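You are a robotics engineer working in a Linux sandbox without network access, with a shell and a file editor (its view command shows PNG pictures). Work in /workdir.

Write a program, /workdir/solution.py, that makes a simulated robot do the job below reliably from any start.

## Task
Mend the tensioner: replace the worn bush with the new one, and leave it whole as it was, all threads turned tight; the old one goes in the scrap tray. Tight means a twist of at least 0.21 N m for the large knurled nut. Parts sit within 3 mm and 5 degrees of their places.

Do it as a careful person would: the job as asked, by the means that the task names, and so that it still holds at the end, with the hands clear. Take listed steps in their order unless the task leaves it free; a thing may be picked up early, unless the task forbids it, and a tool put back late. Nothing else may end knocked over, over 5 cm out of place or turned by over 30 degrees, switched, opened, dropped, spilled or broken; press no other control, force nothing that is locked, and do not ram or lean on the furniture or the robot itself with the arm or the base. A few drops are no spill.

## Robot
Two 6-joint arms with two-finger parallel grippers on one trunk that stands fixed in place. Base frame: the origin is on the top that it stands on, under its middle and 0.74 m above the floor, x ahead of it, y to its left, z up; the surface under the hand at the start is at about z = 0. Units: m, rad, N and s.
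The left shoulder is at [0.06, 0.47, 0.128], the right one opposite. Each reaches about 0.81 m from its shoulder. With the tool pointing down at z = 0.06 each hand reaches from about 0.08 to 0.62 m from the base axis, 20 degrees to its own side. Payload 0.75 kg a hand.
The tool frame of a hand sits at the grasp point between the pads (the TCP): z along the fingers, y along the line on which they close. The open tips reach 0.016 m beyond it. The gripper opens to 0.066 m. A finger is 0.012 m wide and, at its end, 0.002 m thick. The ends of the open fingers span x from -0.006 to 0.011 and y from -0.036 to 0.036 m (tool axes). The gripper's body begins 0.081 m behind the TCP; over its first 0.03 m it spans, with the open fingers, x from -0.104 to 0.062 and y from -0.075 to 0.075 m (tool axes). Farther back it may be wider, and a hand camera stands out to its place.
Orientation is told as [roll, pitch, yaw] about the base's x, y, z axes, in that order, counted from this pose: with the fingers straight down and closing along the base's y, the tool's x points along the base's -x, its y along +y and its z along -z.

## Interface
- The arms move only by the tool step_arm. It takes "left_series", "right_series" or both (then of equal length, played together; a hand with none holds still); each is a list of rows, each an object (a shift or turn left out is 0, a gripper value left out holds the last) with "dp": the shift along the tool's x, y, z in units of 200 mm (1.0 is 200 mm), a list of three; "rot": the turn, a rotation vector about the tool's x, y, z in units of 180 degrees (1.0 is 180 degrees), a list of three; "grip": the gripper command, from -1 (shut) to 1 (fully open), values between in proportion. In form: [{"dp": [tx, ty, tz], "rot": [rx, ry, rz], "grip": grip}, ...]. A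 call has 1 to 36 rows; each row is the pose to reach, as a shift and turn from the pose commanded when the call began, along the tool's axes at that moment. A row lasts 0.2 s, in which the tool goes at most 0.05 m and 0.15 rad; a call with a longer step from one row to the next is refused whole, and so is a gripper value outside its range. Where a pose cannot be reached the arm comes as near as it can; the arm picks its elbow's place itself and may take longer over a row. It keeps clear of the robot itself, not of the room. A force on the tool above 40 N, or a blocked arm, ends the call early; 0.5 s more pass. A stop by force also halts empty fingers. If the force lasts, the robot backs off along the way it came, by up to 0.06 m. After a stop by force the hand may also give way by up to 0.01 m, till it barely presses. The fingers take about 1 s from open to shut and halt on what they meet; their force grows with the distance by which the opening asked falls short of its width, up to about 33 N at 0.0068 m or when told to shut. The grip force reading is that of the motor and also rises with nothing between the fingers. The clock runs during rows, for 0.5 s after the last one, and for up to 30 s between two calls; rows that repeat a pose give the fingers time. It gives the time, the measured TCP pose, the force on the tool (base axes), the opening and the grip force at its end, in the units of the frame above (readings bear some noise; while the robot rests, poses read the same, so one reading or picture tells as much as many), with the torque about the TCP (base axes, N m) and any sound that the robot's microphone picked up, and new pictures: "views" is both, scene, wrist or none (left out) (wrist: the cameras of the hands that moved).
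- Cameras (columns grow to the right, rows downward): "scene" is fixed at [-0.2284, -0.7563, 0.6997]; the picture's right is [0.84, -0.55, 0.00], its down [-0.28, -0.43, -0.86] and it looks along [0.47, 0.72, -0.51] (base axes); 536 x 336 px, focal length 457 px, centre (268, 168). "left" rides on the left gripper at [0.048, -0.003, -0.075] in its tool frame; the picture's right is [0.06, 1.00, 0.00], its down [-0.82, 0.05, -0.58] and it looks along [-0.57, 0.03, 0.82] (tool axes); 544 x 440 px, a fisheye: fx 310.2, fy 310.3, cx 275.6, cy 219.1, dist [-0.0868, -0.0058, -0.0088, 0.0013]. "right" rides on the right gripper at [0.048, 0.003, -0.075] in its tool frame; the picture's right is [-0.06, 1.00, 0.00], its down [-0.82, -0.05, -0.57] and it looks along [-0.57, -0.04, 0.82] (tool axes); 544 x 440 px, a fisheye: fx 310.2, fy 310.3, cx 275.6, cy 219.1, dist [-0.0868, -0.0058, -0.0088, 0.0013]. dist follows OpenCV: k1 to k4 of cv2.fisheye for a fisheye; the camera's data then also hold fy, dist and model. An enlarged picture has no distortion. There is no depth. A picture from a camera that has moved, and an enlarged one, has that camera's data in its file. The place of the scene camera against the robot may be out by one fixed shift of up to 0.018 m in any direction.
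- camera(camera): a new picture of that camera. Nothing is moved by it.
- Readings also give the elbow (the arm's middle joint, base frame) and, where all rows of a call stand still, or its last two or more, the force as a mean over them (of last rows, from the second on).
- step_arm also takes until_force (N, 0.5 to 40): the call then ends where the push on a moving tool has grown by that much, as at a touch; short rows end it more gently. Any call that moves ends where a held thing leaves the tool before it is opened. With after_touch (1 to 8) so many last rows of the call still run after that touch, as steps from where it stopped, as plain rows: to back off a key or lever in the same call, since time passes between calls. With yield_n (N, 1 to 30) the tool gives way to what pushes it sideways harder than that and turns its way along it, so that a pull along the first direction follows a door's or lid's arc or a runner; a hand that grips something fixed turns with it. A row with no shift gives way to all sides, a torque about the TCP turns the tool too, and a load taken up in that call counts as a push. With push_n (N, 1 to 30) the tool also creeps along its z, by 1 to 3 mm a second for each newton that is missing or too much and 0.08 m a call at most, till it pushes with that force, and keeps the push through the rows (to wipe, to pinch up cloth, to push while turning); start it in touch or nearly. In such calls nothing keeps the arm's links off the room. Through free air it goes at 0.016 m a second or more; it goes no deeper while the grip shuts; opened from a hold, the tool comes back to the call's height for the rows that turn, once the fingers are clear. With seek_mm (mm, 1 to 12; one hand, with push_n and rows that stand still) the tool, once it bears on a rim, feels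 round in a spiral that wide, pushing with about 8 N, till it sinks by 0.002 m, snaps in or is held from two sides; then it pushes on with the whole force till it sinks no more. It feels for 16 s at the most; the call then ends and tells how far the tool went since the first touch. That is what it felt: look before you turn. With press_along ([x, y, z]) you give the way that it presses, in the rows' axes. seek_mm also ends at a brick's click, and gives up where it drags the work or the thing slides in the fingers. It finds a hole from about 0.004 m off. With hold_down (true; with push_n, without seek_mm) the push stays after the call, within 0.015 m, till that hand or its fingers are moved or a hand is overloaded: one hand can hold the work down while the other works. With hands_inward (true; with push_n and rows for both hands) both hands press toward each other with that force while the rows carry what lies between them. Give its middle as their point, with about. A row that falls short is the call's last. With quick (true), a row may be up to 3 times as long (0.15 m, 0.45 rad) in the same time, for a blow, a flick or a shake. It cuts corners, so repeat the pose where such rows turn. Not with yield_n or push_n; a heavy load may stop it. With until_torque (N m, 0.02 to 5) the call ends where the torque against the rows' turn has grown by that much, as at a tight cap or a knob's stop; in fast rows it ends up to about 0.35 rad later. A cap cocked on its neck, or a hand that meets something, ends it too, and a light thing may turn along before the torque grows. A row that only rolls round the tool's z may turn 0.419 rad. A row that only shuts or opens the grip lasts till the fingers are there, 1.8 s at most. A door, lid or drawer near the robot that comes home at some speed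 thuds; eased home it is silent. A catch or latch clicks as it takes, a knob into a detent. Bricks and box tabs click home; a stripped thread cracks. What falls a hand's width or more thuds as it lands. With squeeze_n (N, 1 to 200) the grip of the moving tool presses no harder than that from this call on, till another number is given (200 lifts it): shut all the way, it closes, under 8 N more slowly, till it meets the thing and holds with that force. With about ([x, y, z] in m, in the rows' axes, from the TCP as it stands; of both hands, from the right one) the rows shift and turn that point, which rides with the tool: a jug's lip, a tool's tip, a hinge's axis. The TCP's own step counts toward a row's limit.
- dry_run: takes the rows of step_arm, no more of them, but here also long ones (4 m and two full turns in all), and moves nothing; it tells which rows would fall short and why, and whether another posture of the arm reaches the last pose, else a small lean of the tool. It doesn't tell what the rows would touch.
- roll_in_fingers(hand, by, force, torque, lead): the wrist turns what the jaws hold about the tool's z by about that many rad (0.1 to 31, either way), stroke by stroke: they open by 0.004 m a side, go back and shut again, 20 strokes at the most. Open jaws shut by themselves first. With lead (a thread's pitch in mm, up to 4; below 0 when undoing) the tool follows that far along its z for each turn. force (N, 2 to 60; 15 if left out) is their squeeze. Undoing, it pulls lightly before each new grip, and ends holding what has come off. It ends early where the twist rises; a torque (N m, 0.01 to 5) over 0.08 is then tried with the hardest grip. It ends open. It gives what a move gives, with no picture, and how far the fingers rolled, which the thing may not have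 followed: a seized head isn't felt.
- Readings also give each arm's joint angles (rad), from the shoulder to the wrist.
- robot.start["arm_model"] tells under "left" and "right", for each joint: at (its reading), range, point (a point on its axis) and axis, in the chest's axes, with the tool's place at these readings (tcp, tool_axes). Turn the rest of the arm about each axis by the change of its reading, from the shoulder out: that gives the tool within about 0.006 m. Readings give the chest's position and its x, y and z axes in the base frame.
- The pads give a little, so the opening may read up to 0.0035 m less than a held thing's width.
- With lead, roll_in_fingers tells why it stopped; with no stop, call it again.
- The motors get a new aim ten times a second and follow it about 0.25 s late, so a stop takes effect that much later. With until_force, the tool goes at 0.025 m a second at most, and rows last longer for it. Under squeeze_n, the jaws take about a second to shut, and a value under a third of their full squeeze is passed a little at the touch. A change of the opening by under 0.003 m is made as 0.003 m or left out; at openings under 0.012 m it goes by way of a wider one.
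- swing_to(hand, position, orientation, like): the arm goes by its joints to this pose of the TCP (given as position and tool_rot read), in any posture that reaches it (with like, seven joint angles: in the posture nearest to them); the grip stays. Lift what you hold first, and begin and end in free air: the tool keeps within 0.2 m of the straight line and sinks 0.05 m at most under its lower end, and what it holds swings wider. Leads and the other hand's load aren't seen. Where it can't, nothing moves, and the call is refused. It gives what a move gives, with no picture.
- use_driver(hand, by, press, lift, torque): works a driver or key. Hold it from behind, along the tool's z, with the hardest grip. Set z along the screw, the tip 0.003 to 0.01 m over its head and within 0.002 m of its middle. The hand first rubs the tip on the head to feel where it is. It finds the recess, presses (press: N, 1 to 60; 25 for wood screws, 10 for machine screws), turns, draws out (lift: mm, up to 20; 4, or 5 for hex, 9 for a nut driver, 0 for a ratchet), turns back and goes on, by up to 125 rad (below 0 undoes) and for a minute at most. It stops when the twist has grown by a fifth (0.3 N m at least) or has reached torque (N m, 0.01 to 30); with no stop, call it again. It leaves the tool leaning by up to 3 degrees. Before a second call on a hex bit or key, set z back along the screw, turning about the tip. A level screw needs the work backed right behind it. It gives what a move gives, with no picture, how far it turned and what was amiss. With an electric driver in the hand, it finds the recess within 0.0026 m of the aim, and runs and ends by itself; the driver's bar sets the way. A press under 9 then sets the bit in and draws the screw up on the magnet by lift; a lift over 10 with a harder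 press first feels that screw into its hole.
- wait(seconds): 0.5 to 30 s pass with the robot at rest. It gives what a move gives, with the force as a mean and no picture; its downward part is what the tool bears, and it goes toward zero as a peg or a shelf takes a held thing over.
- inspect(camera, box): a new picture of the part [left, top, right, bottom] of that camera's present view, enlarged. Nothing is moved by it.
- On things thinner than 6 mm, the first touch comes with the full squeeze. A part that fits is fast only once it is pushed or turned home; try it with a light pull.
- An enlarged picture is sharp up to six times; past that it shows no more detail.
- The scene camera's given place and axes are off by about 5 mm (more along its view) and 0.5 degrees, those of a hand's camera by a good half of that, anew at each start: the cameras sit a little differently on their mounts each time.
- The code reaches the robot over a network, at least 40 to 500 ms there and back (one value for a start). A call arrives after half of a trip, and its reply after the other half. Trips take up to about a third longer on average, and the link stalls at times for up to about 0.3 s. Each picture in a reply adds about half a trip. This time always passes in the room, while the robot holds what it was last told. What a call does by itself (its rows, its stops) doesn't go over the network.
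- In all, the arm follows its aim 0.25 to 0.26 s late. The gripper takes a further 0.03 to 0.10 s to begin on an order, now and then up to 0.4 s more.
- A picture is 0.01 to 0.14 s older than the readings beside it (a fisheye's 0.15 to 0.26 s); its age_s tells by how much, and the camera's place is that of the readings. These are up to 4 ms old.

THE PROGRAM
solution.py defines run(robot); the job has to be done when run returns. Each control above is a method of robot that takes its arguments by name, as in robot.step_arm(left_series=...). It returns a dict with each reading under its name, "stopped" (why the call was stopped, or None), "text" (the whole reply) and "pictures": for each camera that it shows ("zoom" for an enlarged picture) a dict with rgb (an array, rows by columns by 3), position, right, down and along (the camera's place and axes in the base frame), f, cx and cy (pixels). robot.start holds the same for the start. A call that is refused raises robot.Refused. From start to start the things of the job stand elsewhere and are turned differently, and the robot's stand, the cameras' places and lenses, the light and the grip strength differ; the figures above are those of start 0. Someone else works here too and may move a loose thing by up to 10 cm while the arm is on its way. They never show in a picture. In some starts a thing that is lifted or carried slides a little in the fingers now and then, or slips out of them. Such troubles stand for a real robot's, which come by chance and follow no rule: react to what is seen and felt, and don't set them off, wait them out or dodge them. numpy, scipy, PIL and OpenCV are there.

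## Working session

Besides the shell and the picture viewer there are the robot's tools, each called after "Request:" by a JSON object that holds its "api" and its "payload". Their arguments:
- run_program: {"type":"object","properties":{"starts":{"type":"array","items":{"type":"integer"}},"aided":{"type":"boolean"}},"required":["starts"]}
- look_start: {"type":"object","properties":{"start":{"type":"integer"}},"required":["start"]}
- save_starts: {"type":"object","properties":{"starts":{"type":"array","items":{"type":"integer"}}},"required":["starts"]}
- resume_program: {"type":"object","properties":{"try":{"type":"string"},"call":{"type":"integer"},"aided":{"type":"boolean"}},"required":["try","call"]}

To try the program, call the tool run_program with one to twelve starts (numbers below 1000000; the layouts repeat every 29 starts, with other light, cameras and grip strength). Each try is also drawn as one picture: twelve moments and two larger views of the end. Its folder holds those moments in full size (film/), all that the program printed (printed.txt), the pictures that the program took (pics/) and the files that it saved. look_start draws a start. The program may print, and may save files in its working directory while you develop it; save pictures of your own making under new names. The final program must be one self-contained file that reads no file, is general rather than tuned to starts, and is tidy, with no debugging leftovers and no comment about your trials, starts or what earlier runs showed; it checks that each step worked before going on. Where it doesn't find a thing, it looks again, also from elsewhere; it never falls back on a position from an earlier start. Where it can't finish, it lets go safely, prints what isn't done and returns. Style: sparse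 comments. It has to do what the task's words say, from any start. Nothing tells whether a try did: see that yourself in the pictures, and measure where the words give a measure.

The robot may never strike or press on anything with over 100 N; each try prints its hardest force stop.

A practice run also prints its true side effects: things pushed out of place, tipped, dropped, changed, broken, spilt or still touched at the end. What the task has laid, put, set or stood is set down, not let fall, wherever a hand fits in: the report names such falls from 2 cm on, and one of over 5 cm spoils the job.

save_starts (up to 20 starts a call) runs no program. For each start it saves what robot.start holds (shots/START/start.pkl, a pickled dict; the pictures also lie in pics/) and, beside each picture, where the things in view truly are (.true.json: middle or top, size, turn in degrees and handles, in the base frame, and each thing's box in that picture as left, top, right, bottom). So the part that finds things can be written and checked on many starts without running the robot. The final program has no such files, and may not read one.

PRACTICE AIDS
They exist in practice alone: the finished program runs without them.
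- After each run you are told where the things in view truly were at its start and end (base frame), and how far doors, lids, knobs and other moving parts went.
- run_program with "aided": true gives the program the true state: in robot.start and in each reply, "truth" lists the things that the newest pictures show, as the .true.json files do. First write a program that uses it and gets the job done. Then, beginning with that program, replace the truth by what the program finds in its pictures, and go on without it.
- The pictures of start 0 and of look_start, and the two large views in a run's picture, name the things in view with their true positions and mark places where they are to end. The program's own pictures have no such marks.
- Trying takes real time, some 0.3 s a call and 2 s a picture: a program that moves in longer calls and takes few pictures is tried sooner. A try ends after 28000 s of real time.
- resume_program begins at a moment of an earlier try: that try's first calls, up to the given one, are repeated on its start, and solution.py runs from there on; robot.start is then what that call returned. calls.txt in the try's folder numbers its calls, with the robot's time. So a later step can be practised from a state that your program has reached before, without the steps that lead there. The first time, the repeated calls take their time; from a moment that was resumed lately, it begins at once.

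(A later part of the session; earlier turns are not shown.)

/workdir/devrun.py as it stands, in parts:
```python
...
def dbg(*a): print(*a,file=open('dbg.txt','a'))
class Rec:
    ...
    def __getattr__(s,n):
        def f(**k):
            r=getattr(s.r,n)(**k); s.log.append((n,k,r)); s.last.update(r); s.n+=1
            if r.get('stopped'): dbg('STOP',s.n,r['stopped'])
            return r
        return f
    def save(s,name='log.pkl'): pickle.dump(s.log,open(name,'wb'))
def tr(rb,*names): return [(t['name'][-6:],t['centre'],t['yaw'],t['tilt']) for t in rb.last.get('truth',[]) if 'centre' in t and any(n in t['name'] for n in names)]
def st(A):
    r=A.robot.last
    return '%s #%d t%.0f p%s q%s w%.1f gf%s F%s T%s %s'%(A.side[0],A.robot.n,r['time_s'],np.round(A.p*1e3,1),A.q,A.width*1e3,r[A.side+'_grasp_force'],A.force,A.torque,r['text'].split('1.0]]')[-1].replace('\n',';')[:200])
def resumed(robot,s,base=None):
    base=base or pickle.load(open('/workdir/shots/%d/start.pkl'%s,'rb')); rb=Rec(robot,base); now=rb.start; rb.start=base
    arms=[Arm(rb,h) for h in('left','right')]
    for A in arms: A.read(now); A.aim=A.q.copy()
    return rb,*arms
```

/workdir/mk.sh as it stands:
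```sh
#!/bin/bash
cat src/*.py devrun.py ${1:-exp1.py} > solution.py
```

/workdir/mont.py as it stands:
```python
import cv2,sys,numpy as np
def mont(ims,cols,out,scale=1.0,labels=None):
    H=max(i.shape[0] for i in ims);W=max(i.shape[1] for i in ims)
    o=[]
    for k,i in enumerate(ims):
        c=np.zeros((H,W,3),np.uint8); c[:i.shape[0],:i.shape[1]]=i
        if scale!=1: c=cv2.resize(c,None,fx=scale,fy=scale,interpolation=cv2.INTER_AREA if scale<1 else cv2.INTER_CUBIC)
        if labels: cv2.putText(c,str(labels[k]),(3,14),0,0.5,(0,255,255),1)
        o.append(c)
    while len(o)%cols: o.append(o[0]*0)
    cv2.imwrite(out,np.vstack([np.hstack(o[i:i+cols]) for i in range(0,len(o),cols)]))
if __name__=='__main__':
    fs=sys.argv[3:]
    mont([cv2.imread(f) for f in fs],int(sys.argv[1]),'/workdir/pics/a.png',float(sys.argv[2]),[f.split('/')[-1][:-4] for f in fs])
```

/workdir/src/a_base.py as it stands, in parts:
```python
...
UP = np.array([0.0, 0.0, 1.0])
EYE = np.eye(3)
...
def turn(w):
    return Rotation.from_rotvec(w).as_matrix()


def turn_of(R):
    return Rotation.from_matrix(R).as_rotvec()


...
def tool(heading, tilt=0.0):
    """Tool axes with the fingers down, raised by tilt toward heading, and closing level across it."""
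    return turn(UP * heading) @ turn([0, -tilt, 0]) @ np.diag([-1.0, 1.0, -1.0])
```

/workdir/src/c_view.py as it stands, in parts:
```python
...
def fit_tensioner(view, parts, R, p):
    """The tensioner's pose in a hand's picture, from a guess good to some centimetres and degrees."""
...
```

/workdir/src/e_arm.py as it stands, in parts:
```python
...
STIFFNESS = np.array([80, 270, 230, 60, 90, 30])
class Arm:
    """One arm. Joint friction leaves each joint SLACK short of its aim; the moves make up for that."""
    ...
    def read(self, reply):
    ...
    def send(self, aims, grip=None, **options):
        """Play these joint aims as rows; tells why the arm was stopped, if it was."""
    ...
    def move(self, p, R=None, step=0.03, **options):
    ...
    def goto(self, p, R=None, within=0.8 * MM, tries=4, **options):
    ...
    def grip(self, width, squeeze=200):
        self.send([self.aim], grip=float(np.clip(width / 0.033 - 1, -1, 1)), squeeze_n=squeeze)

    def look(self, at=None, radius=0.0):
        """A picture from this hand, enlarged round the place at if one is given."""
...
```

View /workdir/pics/a.png

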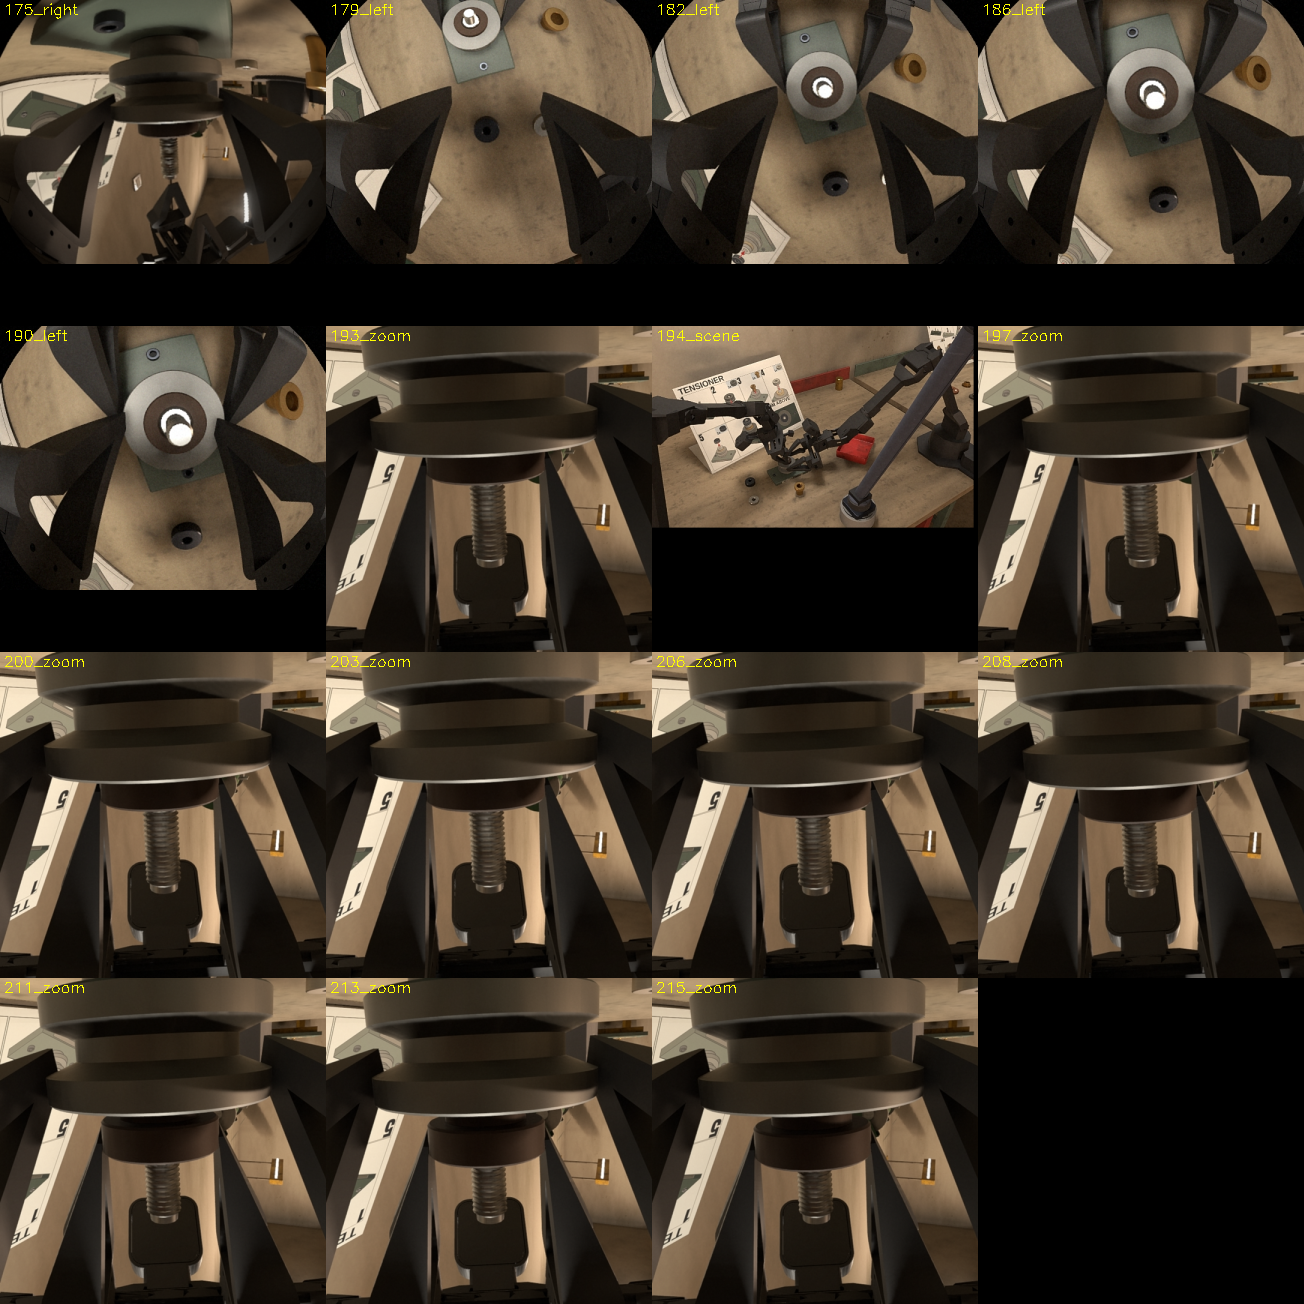

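```bash
cd /workdir
python3 - <<'E'
s=open('devrun.py').read()
s=s.replace("""            r=getattr(s.r,n)(**k);""","""            s.keep(); r=getattr(s.r,n)(**k);""")
s=s.replace("""    def save(s,name='log.pkl'): pickle.dump(s.log,open(name,'wb'))""","""    def keep(s): s.states[s.n]=[(A.aim.copy(),A.trust) for A in s.arms],pickle.dumps(s.extra)
    def save(s,name='log.pkl'): s.keep(); pickle.dump(s.log,open(name,'wb')); pickle.dump(s.states,open('states.pkl','wb'))""")
s=s.replace("s.n=0\n","s.n=0; s.states={}; s.arms=[]; s.extra={}\n")
s=s.replace("def resumed(robot,s,base=None):","def resumed(robot,s,run=None,n=None,base=None):")
s=s.replace("    return rb,*arms","""    rb.arms=arms
    if run:
        S,x=pickle.load(open('/workdir/runs/%s/states.pkl'%run,'rb'))[n]; rb.extra.update(pickle.loads(x))
        for A,(aim,trust) in zip(arms,S): A.aim,A.trust=aim,trust
    return rb,*arms""")
open('devrun.py','w').write(s)
E
cat > exp1.py <<'E'
def run(robot):
  rb,L,Rt=resumed(robot,14)
  try:
    c=np.array([0.26,0.09,0])
    up=turn(np.radians([-1.8,-2.7,0]))[:,2]; upr=turn(np.radians([-0.5,1.6,0]))[:,2]
    p0=L.p.copy(); R0=L.R.copy(); pr=Rt.p.copy(); Rr=Rt.R.copy()
    Rt.move(pr,Rr,free=False,push=-upr*15); dbg(st(Rt))
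    F=16
    for i in range(20):
        h=(L.p-p0)@up
        s=L.move(p0+up*(h+0.004),R0,free=False,push=up*F); Rt.read(rb.last); dbg(F,st(L),np.degrees(turn_of(L.R@R0.T))); dbg('     ',Rt.p*1e3,Rt.force)
        Rt.look(Rt.p+UP*0.02,0.04); dbg('     ',tr(rb,'worn','pulley'))
        if s or L.width<0.029: break
        if (L.p-p0)@up-h<0.002: F=min(F+4,36)
        if (L.p-p0)@up>0.027: break
    L.move(p0+up*0.04,R0,free=False); dbg(st(L)); Rt.look(Rt.p+UP*0.02,0.04); dbg('     ',tr(rb,'worn','pulley'))
    L.move(p0+up*0.075,R0); dbg(st(L)); Rt.look(); L.look(); dbg('     ',tr(rb,'worn','pulley'))
  finally: rb.save()
E
./mk.sh; sed -n 160,164p runs/016_start14/calls.txt
```

```text
160 197.4 s step_arm
161 197.6 s inspect
162 197.7 s camera
163 198.7 s step_arm
164 199.6 s step_arm
```

Request:
{"api": "resume_program", "payload": {"try": "runs/016_start14", "call": 162, "aided": true}}

```text
start 14: the program ran to its end; ended at 223 s after 46 calls; force stops 0; side effects: jockey wheel is still touched; picture: runs/017_start14/film.png
truly, at the start (base frame, m): jockey pulley middle [0.26, 0.09, 0.037], turned -90.0 degrees; new bush middle [0.161, 0.098, 0.017], turned 56.0 degrees; steel end collar middle [0.26, 0.09, 0.065], turned -90.0 degrees; large knurled nut middle [0.26, 0.09, 0.077], turned -90.0 degrees; worn bush middle [0.26, 0.09, 0.043], turned -90.0 degrees; scrap tray top [0.233, -0.179, 0.004], turned -55.0 degrees; scrap tray middle [0.233, -0.179, 0.015], turned -55.0 degrees; leaflet middle [0.518, 0.124, 0.133], turned -78.0 degrees; axle grease tin middle [0.65, 0.56, 0.035], turned -5.0 degrees
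truly, at the end (base frame, m): jockey pulley middle [0.26, 0.09, 0.037], turned -89.0 degrees; new bush middle [0.161, 0.098, 0.017], turned 56.0 degrees; steel end collar middle [0.203, 0.232, 0.005], turned -90.0 degrees; large knurled nut middle [0.278, 0.216, 0.007], turned 119.0 degrees; worn bush middle [0.26, 0.09, 0.058], turned -88.0 degrees; scrap tray top [0.233, -0.179, 0.004], turned -55.0 degrees; leaflet middle [0.518, 0.124, 0.133], turned -78.0 degrees; scrap tray middle [0.233, -0.179, 0.015], turned -55.0 degrees
```

```bash
cd /workdir; cut -c1-230 runs/017_start14/dbg.txt; ls runs/017_start14/pics/*.png | wc -l; python3 mont.py 4 0.6 $(ls runs/017_start14/pics/*.png | tail -16)
```

```text
r #1 t199 p[259.5  80.   48.2] q[ 1.21  0.54  1.88 -0.08 -0.44  0.08] w57.6 gf32.9 F[-2.  -5.  20.3] T[ 0.21 -0.03 -0.13] 
16 l #2 t200 p[261.3  93.9  68.5] q[0.99 0.22 1.86 0.25 0.87 2.04] w31.2 gf32.6 F[ -0.2   0.6 -21.9] T[-0.05 -0.3   0.06]  [0.2  0.05 0.2 ]
      [259.53  80.02  48.16] [-1.9 -6.2 20. ]
      [('pulley', [0.26, 0.091, 0.037], -90.0, 0), ('n bush', [0.26, 0.09, 0.043], -90.0, 0)]
20 l #4 t201 p[261.6  94.   69.8] q[0.99 0.22 1.86 0.26 0.88 2.03] w31.2 gf32.7 F[  1.8  -1.2 -20.7] T[ 0.05 -0.12  0.03]  [0.26 0.22 0.04]
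      [259.53  80.02  48.16] [-1.1 -6.3 20. ]
      [('pulley', [0.26, 0.091, 0.037], -90.0, 0), ('n bush', [0.26, 0.09, 0.045], -90.0, 0)]
24 l #6 t202 p[261.5  93.9  70.4] q[0.99 0.22 1.86 0.25 0.88 2.04] w31.2 gf32.6 F[  7.   -7.  -22.3] T[ 0.07 -0.16  0.04]  [0.23 0.25 0.29]
      [259.65  80.31  48.28] [-1.9 -6.9 20.1]
      [('pulley', [0.26, 0.091, 0.037], -90.0, 0), ('n bush', [0.26, 0.09, 0.045], -90.0, 0)]
28 l #8 t203 p[261.4  93.8  70.9] q[0.99 0.22 1.85 0.25 0.88 2.04] w31.2 gf33.2 F[  6.   -5.2 -26. ] T[-0.13 -0.16  0.1 ]  [0.36 0.21 0.4 ]
      [259.78  80.26  48.28] [-3.2 -6.7 20.4]
      [('pulley', [0.26, 0.091, 0.037], -90.0, 0), ('n bush', [0.26, 0.09, 0.046], -89.0, 0)]
32 l #10 t204 p[261.5  94.1  71.9] q[0.99 0.22 1.85 0.26 0.89 2.03] w31.2 gf32.5 F[  3.7  -4.9 -27. ] T[ 0.07 -0.37 -0.03]  [0.2  0.42 0.12]
      [259.71  80.29  48.28] [-1.7 -6.6 19.5]
      [('pulley', [0.26, 0.091, 0.037], -90.0, 0), ('n bush', [0.26, 0.09, 0.047], -90.0, 0)]
36 l #12 t205 p[261.7  93.9  72.8] q[0.99 0.22 1.85 0.26 0.89 2.04] w31.2 gf32.7 F[  7.7  -8.2 -27.9] T[ 0.23  0.04 -0.02]  [0.22 0.46 0.34]
      [259.71  80.27  48.23] [-2.  -6.8 20. ]
      [('pulley', [0.26, 0.09, 0.037], -90.0, 0), ('n bush', [0.26, 0.09, 0.048], -89.0, 0)]
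36 l #14 t206 p[261.6  93.3  73.6] q[0.99 0.22 1.85 0.26 0.89 2.04] w31.2 gf32.9 F[  8.3  -7.9 -28.1] T[ 0.24  0.07 -0.06]  [0.12 0.38 0.3 ]
      [259.84  79.84  48.  ] [-2.3 -5.5 18.5]
      [('pulley', [0.26, 0.09, 0.037], -90.0, 0), ('n bush', [0.26, 0.09, 0.048], -89.0, 1)]
36 l #16 t208 p[261.7  93.3  73.8] q[0.99 0.22 1.85 0.26 0.89 2.04] w31.2 gf32.9 F[  6.7  -4.9 -28.7] T[-0.05 -0.16  0.05]  [0.14 0.29 0.24]
      [259.84  79.72  47.77] [-1.6 -5.3 18.8]
      [('pulley', [0.26, 0.09, 0.037], -89.0, 0), ('n bush', [0.26, 0.09, 0.048], -89.0, 1)]
36 l #18 t209 p[261.6  93.3  74.1] q[0.99 0.22 1.85 0.25 0.89 2.04] w31.2 gf32.8 F[  6.7  -4.8 -27. ] T[ 0.01 -0.12  0.05]  [0.11 0.28 0.27]
      [259.79  79.72  47.71] [-2.2 -6.2 19.2]
      [('pulley', [0.26, 0.09, 0.037], -89.0, 0), ('n bush', [0.26, 0.09, 0.049], -89.0, 1)]
36 l #20 t210 p[261.5  93.4  74.6] q[0.99 0.21 1.85 0.26 0.89 2.04] w31.2 gf32.5 F[  8.2  -6.1 -28.9] T[ 0.01 -0.2   0.05]  [0.12 0.31 0.25]
      [259.9   80.02  47.83] [-2.2 -6.  19.6]
      [('pulley', [0.26, 0.09, 0.037], -89.0, 0), ('n bush', [0.26, 0.09, 0.049], -89.0, 1)]
36 l #22 t211 p[261.4  93.4  75. ] q[0.99 0.21 1.85 0.26 0.89 2.04] w31.2 gf33.1 F[  7.5  -6.5 -27.4] T[-0.03 -0.14  0.05]  [0.08 0.28 0.25]
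      [259.9   80.02  47.83] [-2.6 -5.7 19.7]
      [('pulley', [0.26, 0.09, 0.037], -89.0, 0), ('n bush', [0.26, 0.09, 0.05], -89.0, 1)]
36 l #24 t212 p[261.8  93.1  75.4] q[0.99 0.21 1.85 0.25 0.89 2.04] w31.2 gf33.1 F[  8.4  -6.4 -27.7] T[-0.03 -0.15  0.02]  [0.06 0.18 0.19]
      [259.89  80.04  47.84] [-1.9 -5.1 19.9]
      [('pulley', [0.26, 0.09, 0.037], -89.0, 0), ('n bush', [0.26, 0.09, 0.05], -89.0, 1)]
36 l #26 t213 p[261.8  93.1  75.6] q[0.99 0.21 1.85 0.25 0.89 2.04] w31.2 gf32.4 F[  6.7  -8.5 -28.6] T[ 0.   -0.19  0.07]  [0.04 0.17 0.19]
      [259.89  80.04  47.84] [-2.4 -5.4 19. ]
      [('pulley', [0.26, 0.09, 0.037], -89.0, 0), ('n bush', [0.26, 0.09, 0.05], -89.0, 1)]
36 l #28 t214 p[261.6  93.2  76.3] q[0.99 0.21 1.85 0.25 0.89 2.04] w31.2 gf32.7 F[  7.1  -8.3 -29. ] T[ 0.01 -0.17  0.03]  [0.03 0.19 0.17]
      [259.89  80.04  47.84] [-1.2 -4.9 19.8]
      [('pulley', [0.26, 0.09, 0.037], -89.0, 0), ('n bush', [0.26, 0.09, 0.051], -89.0, 1)]
36 l #30 t215 p[261.6  93.2  76.4] q[0.99 0.21 1.85 0.25 0.89 2.04] w31.2 gf32.8 F[  8.   -7.6 -26.8] T[ 0.03 -0.15  0.05]  [0.02 0.18 0.17]
      [259.89  80.03  47.79] [-2.  -4.1 19.6]
      [('pulley', [0.26, 0.09, 0.037], -89.0, 0), ('n bush', [0.26, 0.09, 0.051], -89.0, 1)]
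36 l #32 t216 p[261.4  93.3  77. ] q[0.99 0.21 1.85 0.25 0.9  2.04] w31.2 gf32.3 F[  6.6  -5.2 -28.4] T[ 0.   -0.18  0.04]  [0.02 0.2  0.32]
      [259.75  80.08  47.79] [-2.  -5.7 19.1]
      [('pulley', [0.26, 0.09, 0.037], -89.0, 0), ('n bush', [0.26, 0.09, 0.052], -89.0, 1)]
36 l #34 t217 p[261.5  93.2  77.4] q[0.99 0.21 1.85 0.25 0.9  2.05] w31.2 gf33.1 F[  6.7  -5.8 -27.9] T[-0.02 -0.16  0.06]  [0.03 0.25 0.41]
      [259.75  80.08  47.79] [-2.  -5.6 18.7]
      [('pulley', [0.26, 0.09, 0.037], -89.0, 0), ('n bush', [0.26, 0.09, 0.052], -89.0, 1)]
36 l #36 t218 p[261.5  93.3  77.8] q[0.99 0.21 1.85 0.25 0.9  2.05] w31.2 gf33.3 F[  6.9  -7.4 -27.7] T[ 0.02 -0.19  0.07]  [-0.    0.23  0.42]
      [259.88  80.03  47.79] [-2.1 -4.6 19.3]
      [('pulley', [0.26, 0.09, 0.037], -89.0, 0), ('n bush', [0.26, 0.09, 0.053], -89.0, 1)]
36 l #38 t219 p[261.3  93.3  78.1] q[0.99 0.21 1.85 0.25 0.9  2.05] w31.2 gf33.2 F[  6.7  -6.4 -27.7] T[ 0.01 -0.17  0.09]  [0.03 0.24 0.35]
      [259.88  80.03  47.79] [-2.  -5.6 21. ]
      [('pulley', [0.26, 0.09, 0.037], -89.0, 0), ('n bush', [0.26, 0.09, 0.053], -89.0, 1)]
36 l #40 t220 p[261.4  93.1  79. ] q[0.99 0.21 1.85 0.25 0.9  2.05] w31.2 gf33.1 F[  7.3  -6.1 -27.6] T[-0.07 -0.18  0.08]  [-0.06  0.2   0.36]
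      [259.88  80.03  47.79] [-2.9 -4.9 19.3]
      [('pulley', [0.26, 0.09, 0.037], -89.0, 0), ('n bush', [0.26, 0.09, 0.054], -89.0, 1)]
STOP 42 stopped in row 2 (left hand): the held thing left the tool; the commanded pose is now the measured one
l #42 t222 p[259.   95.7 101.5] q[0.99 0.17 1.81 0.23 0.97 2.07] w0.0 gf24.9 F[ 1.4 -2.   0.6] T[0.06 0.11 0.01] ;stopped in row 2 (left hand): the held thing left the tool; the commanded pose is now the measured one
      [('pulley', [0.26, 0.09, 0.037], -89.0, 0), ('n bush', [0.26, 0.09, 0.058], -88.0, 2)]
l #44 t223 p[257.   97.1 140.7] q[0.99 0.12 1.74 0.22 1.09 2.1 ] w0.0 gf24.5 F[ 0.9 -1.3 -4.3] T[-0.19 -0.06  0.06] 
      [('pulley', [0.26, 0.09, 0.037], -89.0, 0), ('n bush', [0.26, 0.09, 0.058], -88.0, 2)]
24
```

View /workdir/pics/a.png

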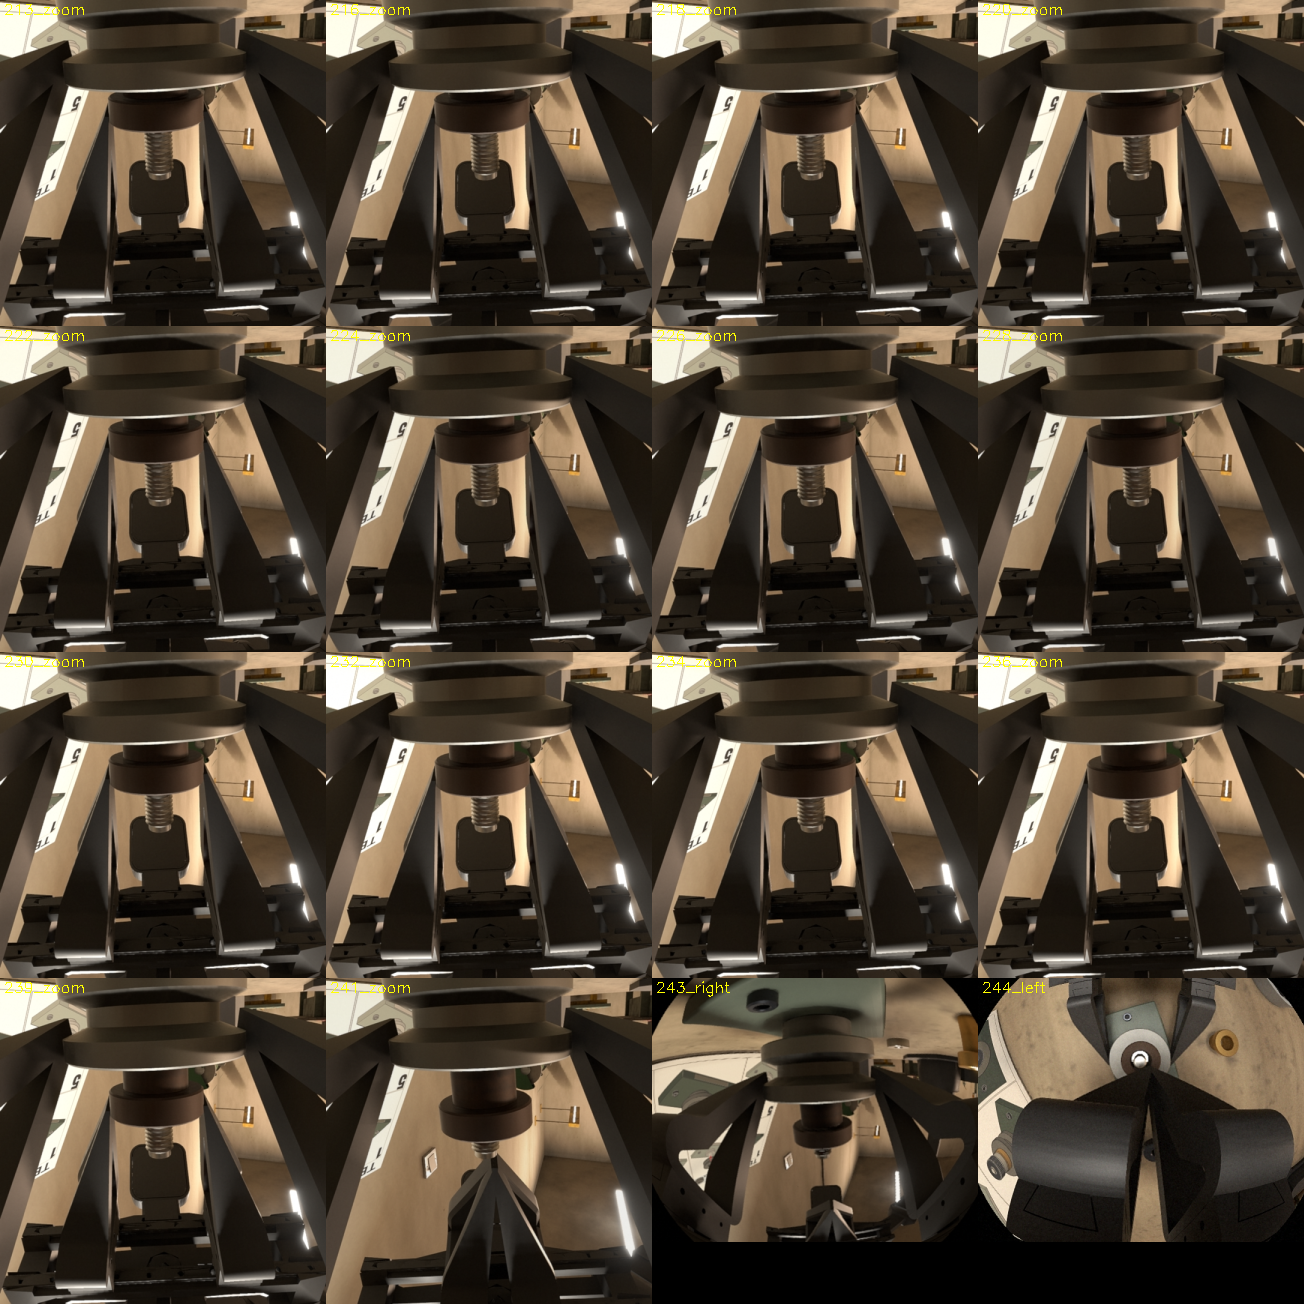

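```bash
cd /workdir; cat > an11.py <<'E'
from dev import *
class D: pass
def joints(run,side,s=14):
    rb=D(); rb.start=pickle.load(open(f'shots/{s}/start.pkl','rb')) if s<29 else pickle.load(open(f'runs/{run}/log.pkl','rb'))[0][2]
    A=Arm(rb,side); log=pickle.load(open(f'runs/{run}/log.pkl','rb')); S=pickle.load(open(f'runs/{run}/states.pkl','rb'))
    for i,(n,k,r) in enumerate(log):
        if n=='step_arm' and side+'_series' in k and i in S:
            A.read(r); aim=S[i][0][side=='right'][0]
            yield i,A,aim,A.J.T@np.r_[A.force,A.torque]
if __name__=='__main__':
  for i,A,aim,tau in joints(sys.argv[1],sys.argv[2]): print(i,'dq',np.round((aim-A.q)*1e3,1),'tau',-tau,'K',np.round(-tau/(aim-A.q)), A.force)
E
python3 an11.py 017_start14 left;python3 an11.py 017_start14 right
```

```text
2 dq [  3.8 -43.5 -26.3   9.6   2.7  -3.1] tau [ 0.11 -9.14 -6.59  0.93 -0.61  0.03] K [  28.  210.  250.   97. -225.   -8.] [ -0.2   0.6 -21.9]
4 dq [  0.4 -51.7 -27.6  13.3  -3.8  -1.9] tau [ 0.47 -8.66 -5.53  0.89 -0.22  0.  ] K [1179.  168.  200.   66.   57.   -0.] [  1.8  -1.2 -20.7]
6 dq [  6.5 -58.6 -22.5  11.4  -1.2  -2. ] tau [ 1.26 -8.89 -3.42  1.    1.27  0.  ] K [  193.   152.   152.    88. -1063.    -1.] [  7.   -7.  -22.3]
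8 dq [  5.9 -65.7 -26.3  17.1  -3.3 -11.1] tau [  1.31 -10.42  -5.07   1.06   0.91  -0.05] K [ 223.  159.  193.   62. -280.    4.] [  6.   -5.2 -26. ]
10 dq [  4.  -71.1 -31.   16.1  -7.4   0.7] tau [  0.37 -10.98  -5.94   1.19   0.5    0.13] K [ 94. 154. 192.  74. -68. 180.] [  3.7  -4.9 -27. ]
12 dq [ 10.3 -78.6 -34.9  15.1  -8.1   0.2] tau [  1.22 -11.46  -4.93   1.13   1.11  -0.  ] K [ 118.  146.  141.   75. -137.  -19.] [  7.7  -8.2 -27.9]
14 dq [  9.3 -78.8 -34.9  14.9  -5.8  -3.4] tau [  1.47 -11.59  -5.02   1.24   1.09   0.03] K [ 159.  147.  144.   83. -187.   -8.] [  8.3  -7.9 -28.1]
16 dq [  9.  -79.9 -35.9  16.1  -3.2  -2.7] tau [  1.59 -11.66  -5.97   1.35   0.8   -0.  ] K [ 176.  146.  166.   84. -246.    0.] [  6.7  -4.9 -28.7]
18 dq [  8.9 -79.2 -36.2  16.1  -3.   -3.4] tau [  1.61 -11.02  -5.56   1.3    0.77  -0.01] K [ 181.  139.  154.   80. -256.    4.] [  6.7  -4.8 -27. ]
20 dq [  8.8 -79.2 -36.1  15.8  -3.7  -3.1] tau [  1.91 -11.68  -5.46   1.47   1.15   0.01] K [ 216.  148.  151.   93. -308.   -2.] [  8.2  -6.1 -28.9]
22 dq [  8.8 -78.5 -37.   15.6  -2.7  -2.7] tau [  1.57 -11.05  -5.03   1.24   1.15  -0.01] K [ 177.  141.  136.   79. -422.    3.] [  7.5  -6.5 -27.4]
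24 dq [  8.7 -79.3 -36.1  16.8  -1.5  -2.1] tau [  1.89 -11.17  -5.     1.38   1.23   0.02] K [ 218.  141.  138.   82. -796.  -12.] [  8.4  -6.4 -27.7]
26 dq [  8.7 -79.6 -36.5  16.6  -0.6   2.3] tau [  0.88 -11.51  -5.01   1.03   1.29  -0.01] K [  101.   145.   137.    62. -2261.    -6.] [  6.7  -8.5 -28.6]
28 dq [  8.6 -78.3 -36.7  16.4  -1.9   2.3] tau [  1.03 -11.7   -5.14   1.12   1.27   0.02] K [ 120.  149.  140.   68. -673.    8.] [  7.1  -8.3 -29. ]
30 dq [  8.7 -79.1 -37.5  16.   -0.1   3. ] tau [  1.53 -10.8   -4.53   1.2    1.34  -0.01] K [   177.    136.    121.     75. -26077.     -2.] [  8.   -7.6 -26.8]
32 dq [  8.4 -77.8 -37.9  16.4  -0.6  -0.3] tau [  1.48 -11.58  -5.91   1.35   0.79   0.01] K [  177.   149.   156.    82. -1348.   -42.] [  6.6  -5.2 -28.4]
34 dq [  8.5 -78.4 -37.5  16.2  -0.6  -5.7] tau [  1.42 -11.34  -5.58   1.25   0.91  -0.01] K [  166.   145.   149.    77. -1410.     2.] [  6.7  -5.8 -27.9]
36 dq [  8.6 -78.3 -38.2  16.    0.4  -5.3] tau [  1.18 -11.2   -5.06   1.15   1.17  -0.01] K [ 137.  143.  132.   72. 2669.    3.] [  6.9  -7.4 -27.7]
38 dq [  8.4 -78.4 -38.1  16.1  -0.4  -4.6] tau [  1.33 -11.25  -5.38   1.2    1.    -0.04] K [  158.   143.   141.    74. -2693.     9.] [  6.7  -6.4 -27.7]
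40 dq [  8.4 -77.4 -37.6  15.6  -0.2  -4.4] tau [  1.6  -11.15  -5.28   1.27   1.09  -0.02] K [  191.   144.   140.    81. -5658.     5.] [  7.3  -6.1 -27.6]
42 dq [0. 0. 0. 0. 0. 0.] tau [ 0.14  0.21  0.84 -0.1   0.39 -0.04] K [ inf  inf  inf -inf  inf -inf] [ 1.4 -2.   0.6]
44 dq [ -3. -12.  -6.  -2.   2.   2.] tau [ 0.14 -1.63 -0.77  0.08  0.35 -0.03] K [-46. 136. 128. -39. 177. -16.] [ 0.9 -1.3 -4.3]
1 dq [  4.9  32.6  25.2  17.9  30.7 -14.8] tau [ 0.03 11.65  6.27 -0.18  3.47 -0.09] K [  6. 357. 249. -10. 113.   6.] [-2.  -5.  20.3]/workdir/an11.py:11: RuntimeWarning: divide by zero encountered in divide
  for i,A,aim,tau in joints(sys.argv[1],sys.argv[2]): print(i,'dq',np.round((aim-A.q)*1e3,1),'tau',-tau,'K',np.round(-tau/(aim-A.q)), A.force)
```

```bash
cd /workdir; cat > exp1.py <<'E'
def run(robot):
  rb,L,Rt=resumed(robot,14)
  try:
    c=np.array([0.26,0.09,0]); site={'left':(EYE,c)}
    def see(A,parts):
        v=A.look(); R,p,sc=fit_tensioner(v,parts,*site[A.side]); site[A.side]=(R,p)
    def at(A,x,Rw,**k):
        R,p=site[A.side]; ok=A.goto(p+R@x,R@Rw,**k); assert ok
    def say(t): dbg(t,'dq',np.round((L.aim-L.q)*1e3,1),'q',np.round((L.q-q0)*1e3,1),'tau',-L.J.T@np.r_[L.force,L.torque],L.force,L.torque,round(L.width*1e3,1))
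    T=tool(-1.13); L.grip(0.03)
    see(L,1); at(L,UP*0.1,T); see(L,1); at(L,UP*0.083,T); q0=L.q.copy(); say('free'); L.grip(0); a0=L.aim.copy(); say('grip')
    for j,a in enumerate([25,30,25,25,25,40]):
        for s in(-.5,-1,.5,1):
            L.send([a0+np.eye(6)[j]*a*s*1e-3]*2); say('j%d %+.1f'%(j,s))
        L.send([a0]*2); say('zero')
    for F in(10,20,20,30,30,30,40,40,20,0):
        L.send([a0+L.J[:3].T@UP*F/STIFFNESS]*2); say('F%d'%F)
    L.grip(0.03); say('open'); L.move(L.p+UP*0.02,free=False); say('up'); L.move(L.p-UP*0.01,free=False); say('down')
  finally: rb.save()
E
./mk.sh
```

```text
(no output)
```

Request:
{"api": "resume_program", "payload": {"try": "runs/010_start14", "call": 124, "aided": true}}

```text
start 14: the program crashed; ended at 192 s after 49 calls; force stops 1, the hardest at 47 N; side effects: none; picture: runs/018_start14/film.png
truly, at the start (base frame, m): jockey pulley middle [0.26, 0.09, 0.037], turned -90.0 degrees; new bush middle [0.161, 0.098, 0.017], turned 56.0 degrees; steel end collar middle [0.26, 0.09, 0.065], turned -90.0 degrees; large knurled nut middle [0.26, 0.09, 0.077], turned -90.0 degrees; worn bush middle [0.26, 0.09, 0.043], turned -90.0 degrees; scrap tray top [0.233, -0.179, 0.004], turned -55.0 degrees; scrap tray middle [0.233, -0.179, 0.015], turned -55.0 degrees; leaflet middle [0.518, 0.124, 0.133], turned -78.0 degrees; axle grease tin middle [0.65, 0.56, 0.035], turned -5.0 degrees
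truly, at the end (base frame, m): jockey pulley middle [0.26, 0.09, 0.037], turned -90.0 degrees; new bush middle [0.161, 0.098, 0.017], turned 56.0 degrees; steel end collar middle [0.203, 0.232, 0.005], turned -90.0 degrees; large knurled nut middle [0.278, 0.216, 0.007], turned 119.0 degrees; worn bush middle [0.26, 0.09, 0.043], turned -90.0 degrees; scrap tray top [0.233, -0.179, 0.004], turned -55.0 degrees; leaflet middle [0.518, 0.124, 0.133], turned -78.0 degrees; scrap tray middle [0.233, -0.179, 0.015], turned -55.0 degrees
Traceback (most recent call last):
  File "solution.py", line 502, in run
    L.send([a0+L.J[:3].T@UP*F/STIFFNESS]*2); say('F%d'%F)
    ~~~~~~^^^^^^^^^^^^^^^^^^^^^^^^^^^^^^^^^
  File "solution.py", line 392, in send
    reply = self.robot.step_arm(**{self.side + '_series': rows}, **options)
  File "solution.py", line 467, in f
    s.keep(); r=getattr(s.r,n)(**k); s.log.append((n,k,r)); s.last.update(r); s.n+=1
                ~~~~~~~~~~~~~~^^^^^
Refused: row 1 steps farther than a row can; nothing moved
```

```bash
cd /workdir; cut -c1-230 runs/018_start14/dbg.txt
```

```text
free dq [  3.5 -12.1  -3.1  -2.8  -0.4   3.6] q [0. 0. 0. 0. 0. 0.] tau [ 0.09 -1.65 -0.98  0.15  0.17  0.06] [ 0.4  0.  -4.2] [-0.11 -0.14 -0.06] 29.6
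grip dq [  0.3 -11.7  -2.5  -1.4  -2.    1.7] q [ 3.2 -0.5 -0.6 -1.3  1.6  1.9] tau [ 0.26 -1.15  0.44  0.07  0.69  0.01] [ 2.6 -3.7 -2.7] [ 0.14  0.13 -0.01] 9.2
j0 -0.5 dq [-11.8 -10.6  -3.4  -2.3  -0.6   3.4] q [ 2.8 -1.5  0.2 -0.5  0.2  0.3] tau [-1.01 -0.14  1.01 -0.05  0.53  0.08] [ 0.  -4.8  0. ] [ 0.45 -0.16 -0.06] 9.2
j0 -1.0 dq [-23.3 -10.1  -4.7  -2.7  -0.3   3.7] q [ 1.8 -2.   1.6 -0.1 -0.1 -0.1] tau [-1.82 -0.46  0.09 -0.53  0.21  0.13] [-2.8 -3.1 -1. ] [ 0.15 -0.09 -0.12] 9.2
j0 +0.5 dq [ 12.6 -11.8  -2.5   0.4  -1.9   1.5] q [ 3.4 -0.4 -0.7 -3.2  1.5  2.2] tau [ 0.55 -1.39 -1.21 -0.07  0.04 -0.04] [ 0.4  1.9 -3.9] [-0.46  0.09  0.02] 9.2
j0 +1.0 dq [ 24.9 -11.8  -2.4   0.5  -1.9   0.7] q [ 3.6 -0.4 -0.7 -3.2  1.5  3. ] tau [ 1.51 -0.74 -0.89  0.4  -0.28  0.02] [ 2.5  2.9 -1.6] [-0.14  0.23 -0.03] 9.2
zero dq [ -0.  -10.5  -2.9   0.5  -2.1   0.7] q [ 3.6 -1.6 -0.2 -3.2  1.7  3. ] tau [-0.44 -0.62 -0.21  0.    0.03  0.06] [-0.4 -1.2 -1.2] [ 0.2  -0.08 -0.05] 9.2
j1 -0.5 dq [  0.3 -25.6  -3.3  -1.   -0.6   1.7] q [ 3.3 -1.5  0.2 -1.8  0.2  2. ] tau [-0.24 -1.96  1.4   0.2   1.59  0.04] [ 4.1 -9.1 -4.7] [ 0.46 -0.1  -0.02] 9.2
j1 -1.0 dq [  0.  -40.6  -3.3   0.3  -0.6   1.5] q [ 3.5 -1.6  0.2 -3.1  0.2  2.2] tau [ 0.05 -4.99  0.7  -0.03  2.44 -0.02] [  6.7 -12.9 -12.1] [0.32 0.21 0.02] 9.2
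j1 +0.5 dq [ 0.6  5.1 -4.5 -1.4  0.1  3.3] q [ 2.9 -2.2  1.4 -1.4 -0.5  0.4] tau [-0.18 -0.56 -1.44  0.22 -0.49  0.01] [-2.3  3.6 -1.7] [-0.18 -0.47  0.  ] 9.2
j1 +1.0 dq [ 0.6 19.9 -4.6 -1.4 -0.   3.3] q [ 2.9 -2.   1.5 -1.4 -0.4  0.4] tau [-0.12  0.65 -2.14  0.07 -1.44  0.03] [-4.6  8.5  1.4] [-0.37 -0.33 -0.03] 9.2
zero dq [  0.6 -10.5  -3.3  -1.4  -0.5   3.3] q [ 2.9 -1.6  0.2 -1.4  0.   0.4] tau [-0.76 -3.35 -2.49 -0.52  0.02 -0.04] [-2.3  0.5 -8.4] [-0.4  -0.02  0.03] 9.2
j2 -0.5 dq [  0.6 -10.5 -15.8  -1.4  -0.5   3.3] q [ 2.9 -1.6  0.2 -1.4  0.   0.4] tau [ 0.16 -3.62 -4.6   0.   -1.23  0.02] [-3.5  7.8 -8.7] [-0.5  -0.2  -0.03] 9.2
j2 -1.0 dq [  0.6 -13.8 -23.7  -1.3  -7.    5.3] q [ 2.9  1.7 -4.5 -1.4  6.6 -1.6] tau [-0.67 -6.36 -8.9  -0.22 -3.02  0.03] [ -9.3  14.9 -14.1] [-0.43 -0.37 -0.03] 9.2
j2 +0.5 dq [  0.3 -14.   13.6  -1.2  -6.2   3.7] q [ 3.3  1.8 -4.3 -1.6  5.8 -0.1] tau [0.1  0.41 2.64 0.05 1.29 0.05] [ 4.4 -7.9  1.2] [ 0.44  0.28 -0.04] 9.2
j2 +1.0 dq [ 0.5 -8.7 18.7 -1.7  2.4  3.3] q [ 3.  -3.4  3.1 -1.1 -2.9  0.4] tau [ 0.28  1.31  4.42  0.04  2.16 -0.05] [  6.5 -11.5   2.8] [0.4  0.3  0.05] 9.2
zero dq [  0.6 -11.7  -2.5  -1.6  -2.    5.3] q [ 2.9 -0.5 -0.6 -1.1  1.6 -1.6] tau [-0.03 -3.58 -4.35  0.06 -1.02  0.05] [-3.5  7.  -8.8] [-0.5  -0.33 -0.06] 9.2
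j3 -0.5 dq [  0.6 -11.8  -2.6 -14.1  -2.2   5.3] q [ 2.9 -0.4 -0.6 -1.2  1.8 -1.6] tau [-0.52 -2.39 -3.43 -0.32 -0.94 -0.02] [-4.4  5.9 -6. ] [-0.51 -0.19  0.01] 9.2
j3 -1.0 dq [ -2.8 -11.6  -2.2 -17.6  -3.6   0.3] q [  6.3  -0.5  -0.9 -10.2   3.2   3.4] tau [-0.73 -0.93 -0.87 -0.75 -0.07 -0.06] [-2.1  0.2 -2.4] [-0.33  0.31  0.04] 9.6
j3 +0.5 dq [  2.  -12.2  -1.2   9.6  -2.6   7.3] q [ 1.6  0.1 -1.9  0.1  2.2 -3.6] tau [-0.17 -1.49 -1.14  0.36 -0.02  0.11] [-0.5  0.6 -3.7] [ 0.04 -0.42 -0.1 ] 9.6
j3 +1.0 dq [  3.8 -12.1  -1.1  18.1  -2.4   8.4] q [-0.3 -0.  -2.   4.2  2.  -4.7] tau [ 0.13 -1.43 -1.22  0.63 -0.04  0.22] [ 0.1  1.5 -3.7] [-0.01 -0.51 -0.21] 9.6
zero dq [  3.9 -12.1  -0.9  -6.9  -4.2   8.4] q [-0.4 -0.  -2.3  4.1  3.8 -4.8] tau [ 0.34 -2.37 -2.6   0.   -0.46 -0.04] [-1.3  4.1 -6. ] [-0.43 -0.1   0.03] 9.6
j4 -0.5 dq [  3.7 -12.1  -0.9  -6.8 -16.7   7.6] q [-0.2 -0.  -2.3  4.   3.8 -4. ] tau [ 0.08 -0.31 -0.43  0.07 -0.41 -0.03] [-0.1  0.4  0.1] [0.33 0.08 0.04] 9.6
j4 -1.0 dq [  2.6 -11.5  -2.4  -4.8 -26.9   7.1] q [ 0.9 -0.6 -0.8  2.1  1.5 -3.5] tau [-0.47  0.6  -0.63 -0.21 -1.2  -0.01] [-2.3  2.   3.2] [0.59 0.3  0.02] 9.2
j4 +0.5 dq [  2.5 -10.3  -2.9  -4.9  10.5   7.1] q [ 1.1 -1.8 -0.3  2.1  1.6 -3.4] tau [-0.08 -3.41 -1.37  0.04  0.7  -0.01] [ 1.1 -2.6 -8.6] [-0.13 -0.18  0.01] 9.2
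j4 +1.0 dq [  2.4 -11.7  -2.5  -4.9  22.8   7.1] q [ 1.1 -0.4 -0.6  2.1  1.8 -3.4] tau [-0.21 -3.68 -0.49 -0.22  1.78 -0.06] [  2.2  -5.6 -10.6] [-0.62 -0.22  0.05] 9.2
zero dq [  2.1 -12.1  -0.9  -4.2  -4.1   5.5] q [ 1.4 -0.1 -2.3  1.5  3.7 -1.8] tau [-0.4  -1.4  -1.53 -0.3  -0.11 -0.02] [-2.1  2.  -4. ] [-0.46 -0.1   0.01] 9.2
j5 -0.5 dq [  2.1 -12.1  -0.9  -4.2  -4.1 -14.5] q [ 1.4 -0.1 -2.3  1.5  3.7 -1.8] tau [ 0.03 -1.35 -0.94 -0.18  0.11 -0.16] [-0.5  0.3 -3.6] [-0.24 -0.05  0.16] 9.2
j5 -1.0 dq [  2.  -12.2  -0.9  -4.2  -4.3 -31.3] q [ 1.5  0.  -2.2  1.4  3.9 -5. ] tau [ 0.08 -1.59 -1.16 -0.24 -0.01 -0.29] [-0.7  0.3 -3.9] [-0.13 -0.03  0.29] 9.2
j5 +0.5 dq [  1.7 -12.2  -0.9  -2.7  -4.3  27.7] q [ 1.9  0.  -2.3 -0.1  3.9 -4. ] tau [-0.3  -0.79  0.33  0.17  0.41  0.26] [ 1.4 -3.  -1.6] [ 0.26  0.02 -0.25] 9.2
j5 +1.0 dq [  1.7 -12.1  -0.9  -2.7  -4.1  41.7] q [ 1.8 -0.1 -2.3 -0.1  3.7  2. ] tau [-0.28 -0.3   0.7   0.11  0.56  0.32] [ 1.6 -2.9 -0.8] [ 0.07  0.08 -0.32] 9.2
zero dq [  1.8 -12.1  -0.9  -2.7  -4.2   1.5] q [ 1.7 -0.1 -2.3 -0.   3.7  2.2] tau [ 0.   -1.57 -1.48 -0.25 -0.12 -0.06] [-1.   1.7 -4.1] [-0.36  0.05  0.05] 9.2
F10 dq [  0.7 -28.1 -13.2  -3.   -4.8   1.4] q [ 2.9 -0.1 -2.4 -0.2  3.7  2.2] tau [-0.48 -5.41 -3.51 -0.29  0.06  0.01] [ -1.   -0.4 -12.8] [-0.17 -0.01 -0.01] 9.2
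F20 dq [  0.6 -44.2 -25.5  -2.5  -5.5   1.3] q [ 3.  -0.1 -2.4 -1.2  3.7  2.4] tau [-0.38 -9.13 -5.98 -0.23 -0.3  -0.03] [ -0.7  -0.7 -20.5] [0.22 0.1  0.03] 9.2
F20 dq [  0.6 -44.2 -25.5  -2.6  -5.5   1.3] q [ 3.  -0.1 -2.4 -1.2  3.7  2.4] tau [-0.64 -9.19 -5.97 -0.32 -0.29  0.  ] [ -1.1  -1.1 -20.6] [0.24 0.11 0.  ] 9.2
F30 dq [  0.6 -60.2 -37.9  -3.   -6.2   1.3] q [ 3.  -0.2 -2.4 -1.2  3.8  2.4] tau [ -0.02 -15.57 -12.28   0.1   -1.28   0.05] [ -3.6   7.2 -36.3] [-0.4  -0.43 -0.05] 9.2
F30 dq [  0.6 -60.2 -37.9  -3.   -6.2   1.3] q [ 3.  -0.2 -2.4 -1.2  3.8  2.4] tau [ -0.27 -15.07 -11.76   0.    -1.11   0.07] [ -3.8   6.4 -35.3] [-0.44 -0.44 -0.07] 9.2
F30 dq [  0.6 -60.1 -37.5  -3.   -7.7   1.3] q [ 3.  -0.3 -2.8 -1.2  5.3  2.4] tau [ -0.09 -14.92 -11.48   0.1   -1.01   0.06] [ -3.1   5.9 -34.9] [-0.37 -0.43 -0.06] 9.2
STOP 48 stopped in row 2 (left hand): the force on the tool passed its limit at 47 N (the readings are from after the stop); the commanded pose is now the measured one
F40 dq [0. 0. 0. 0. 0. 0.] q [ 1.5  0.6 -3.9  0.   5.9  0.4] tau [ 0.64 -0.13 -0.02  0.02  0.04  0.03] [ 1.5  0.5 -0.3] [-0.13  0.27 -0.04] 9.2
```

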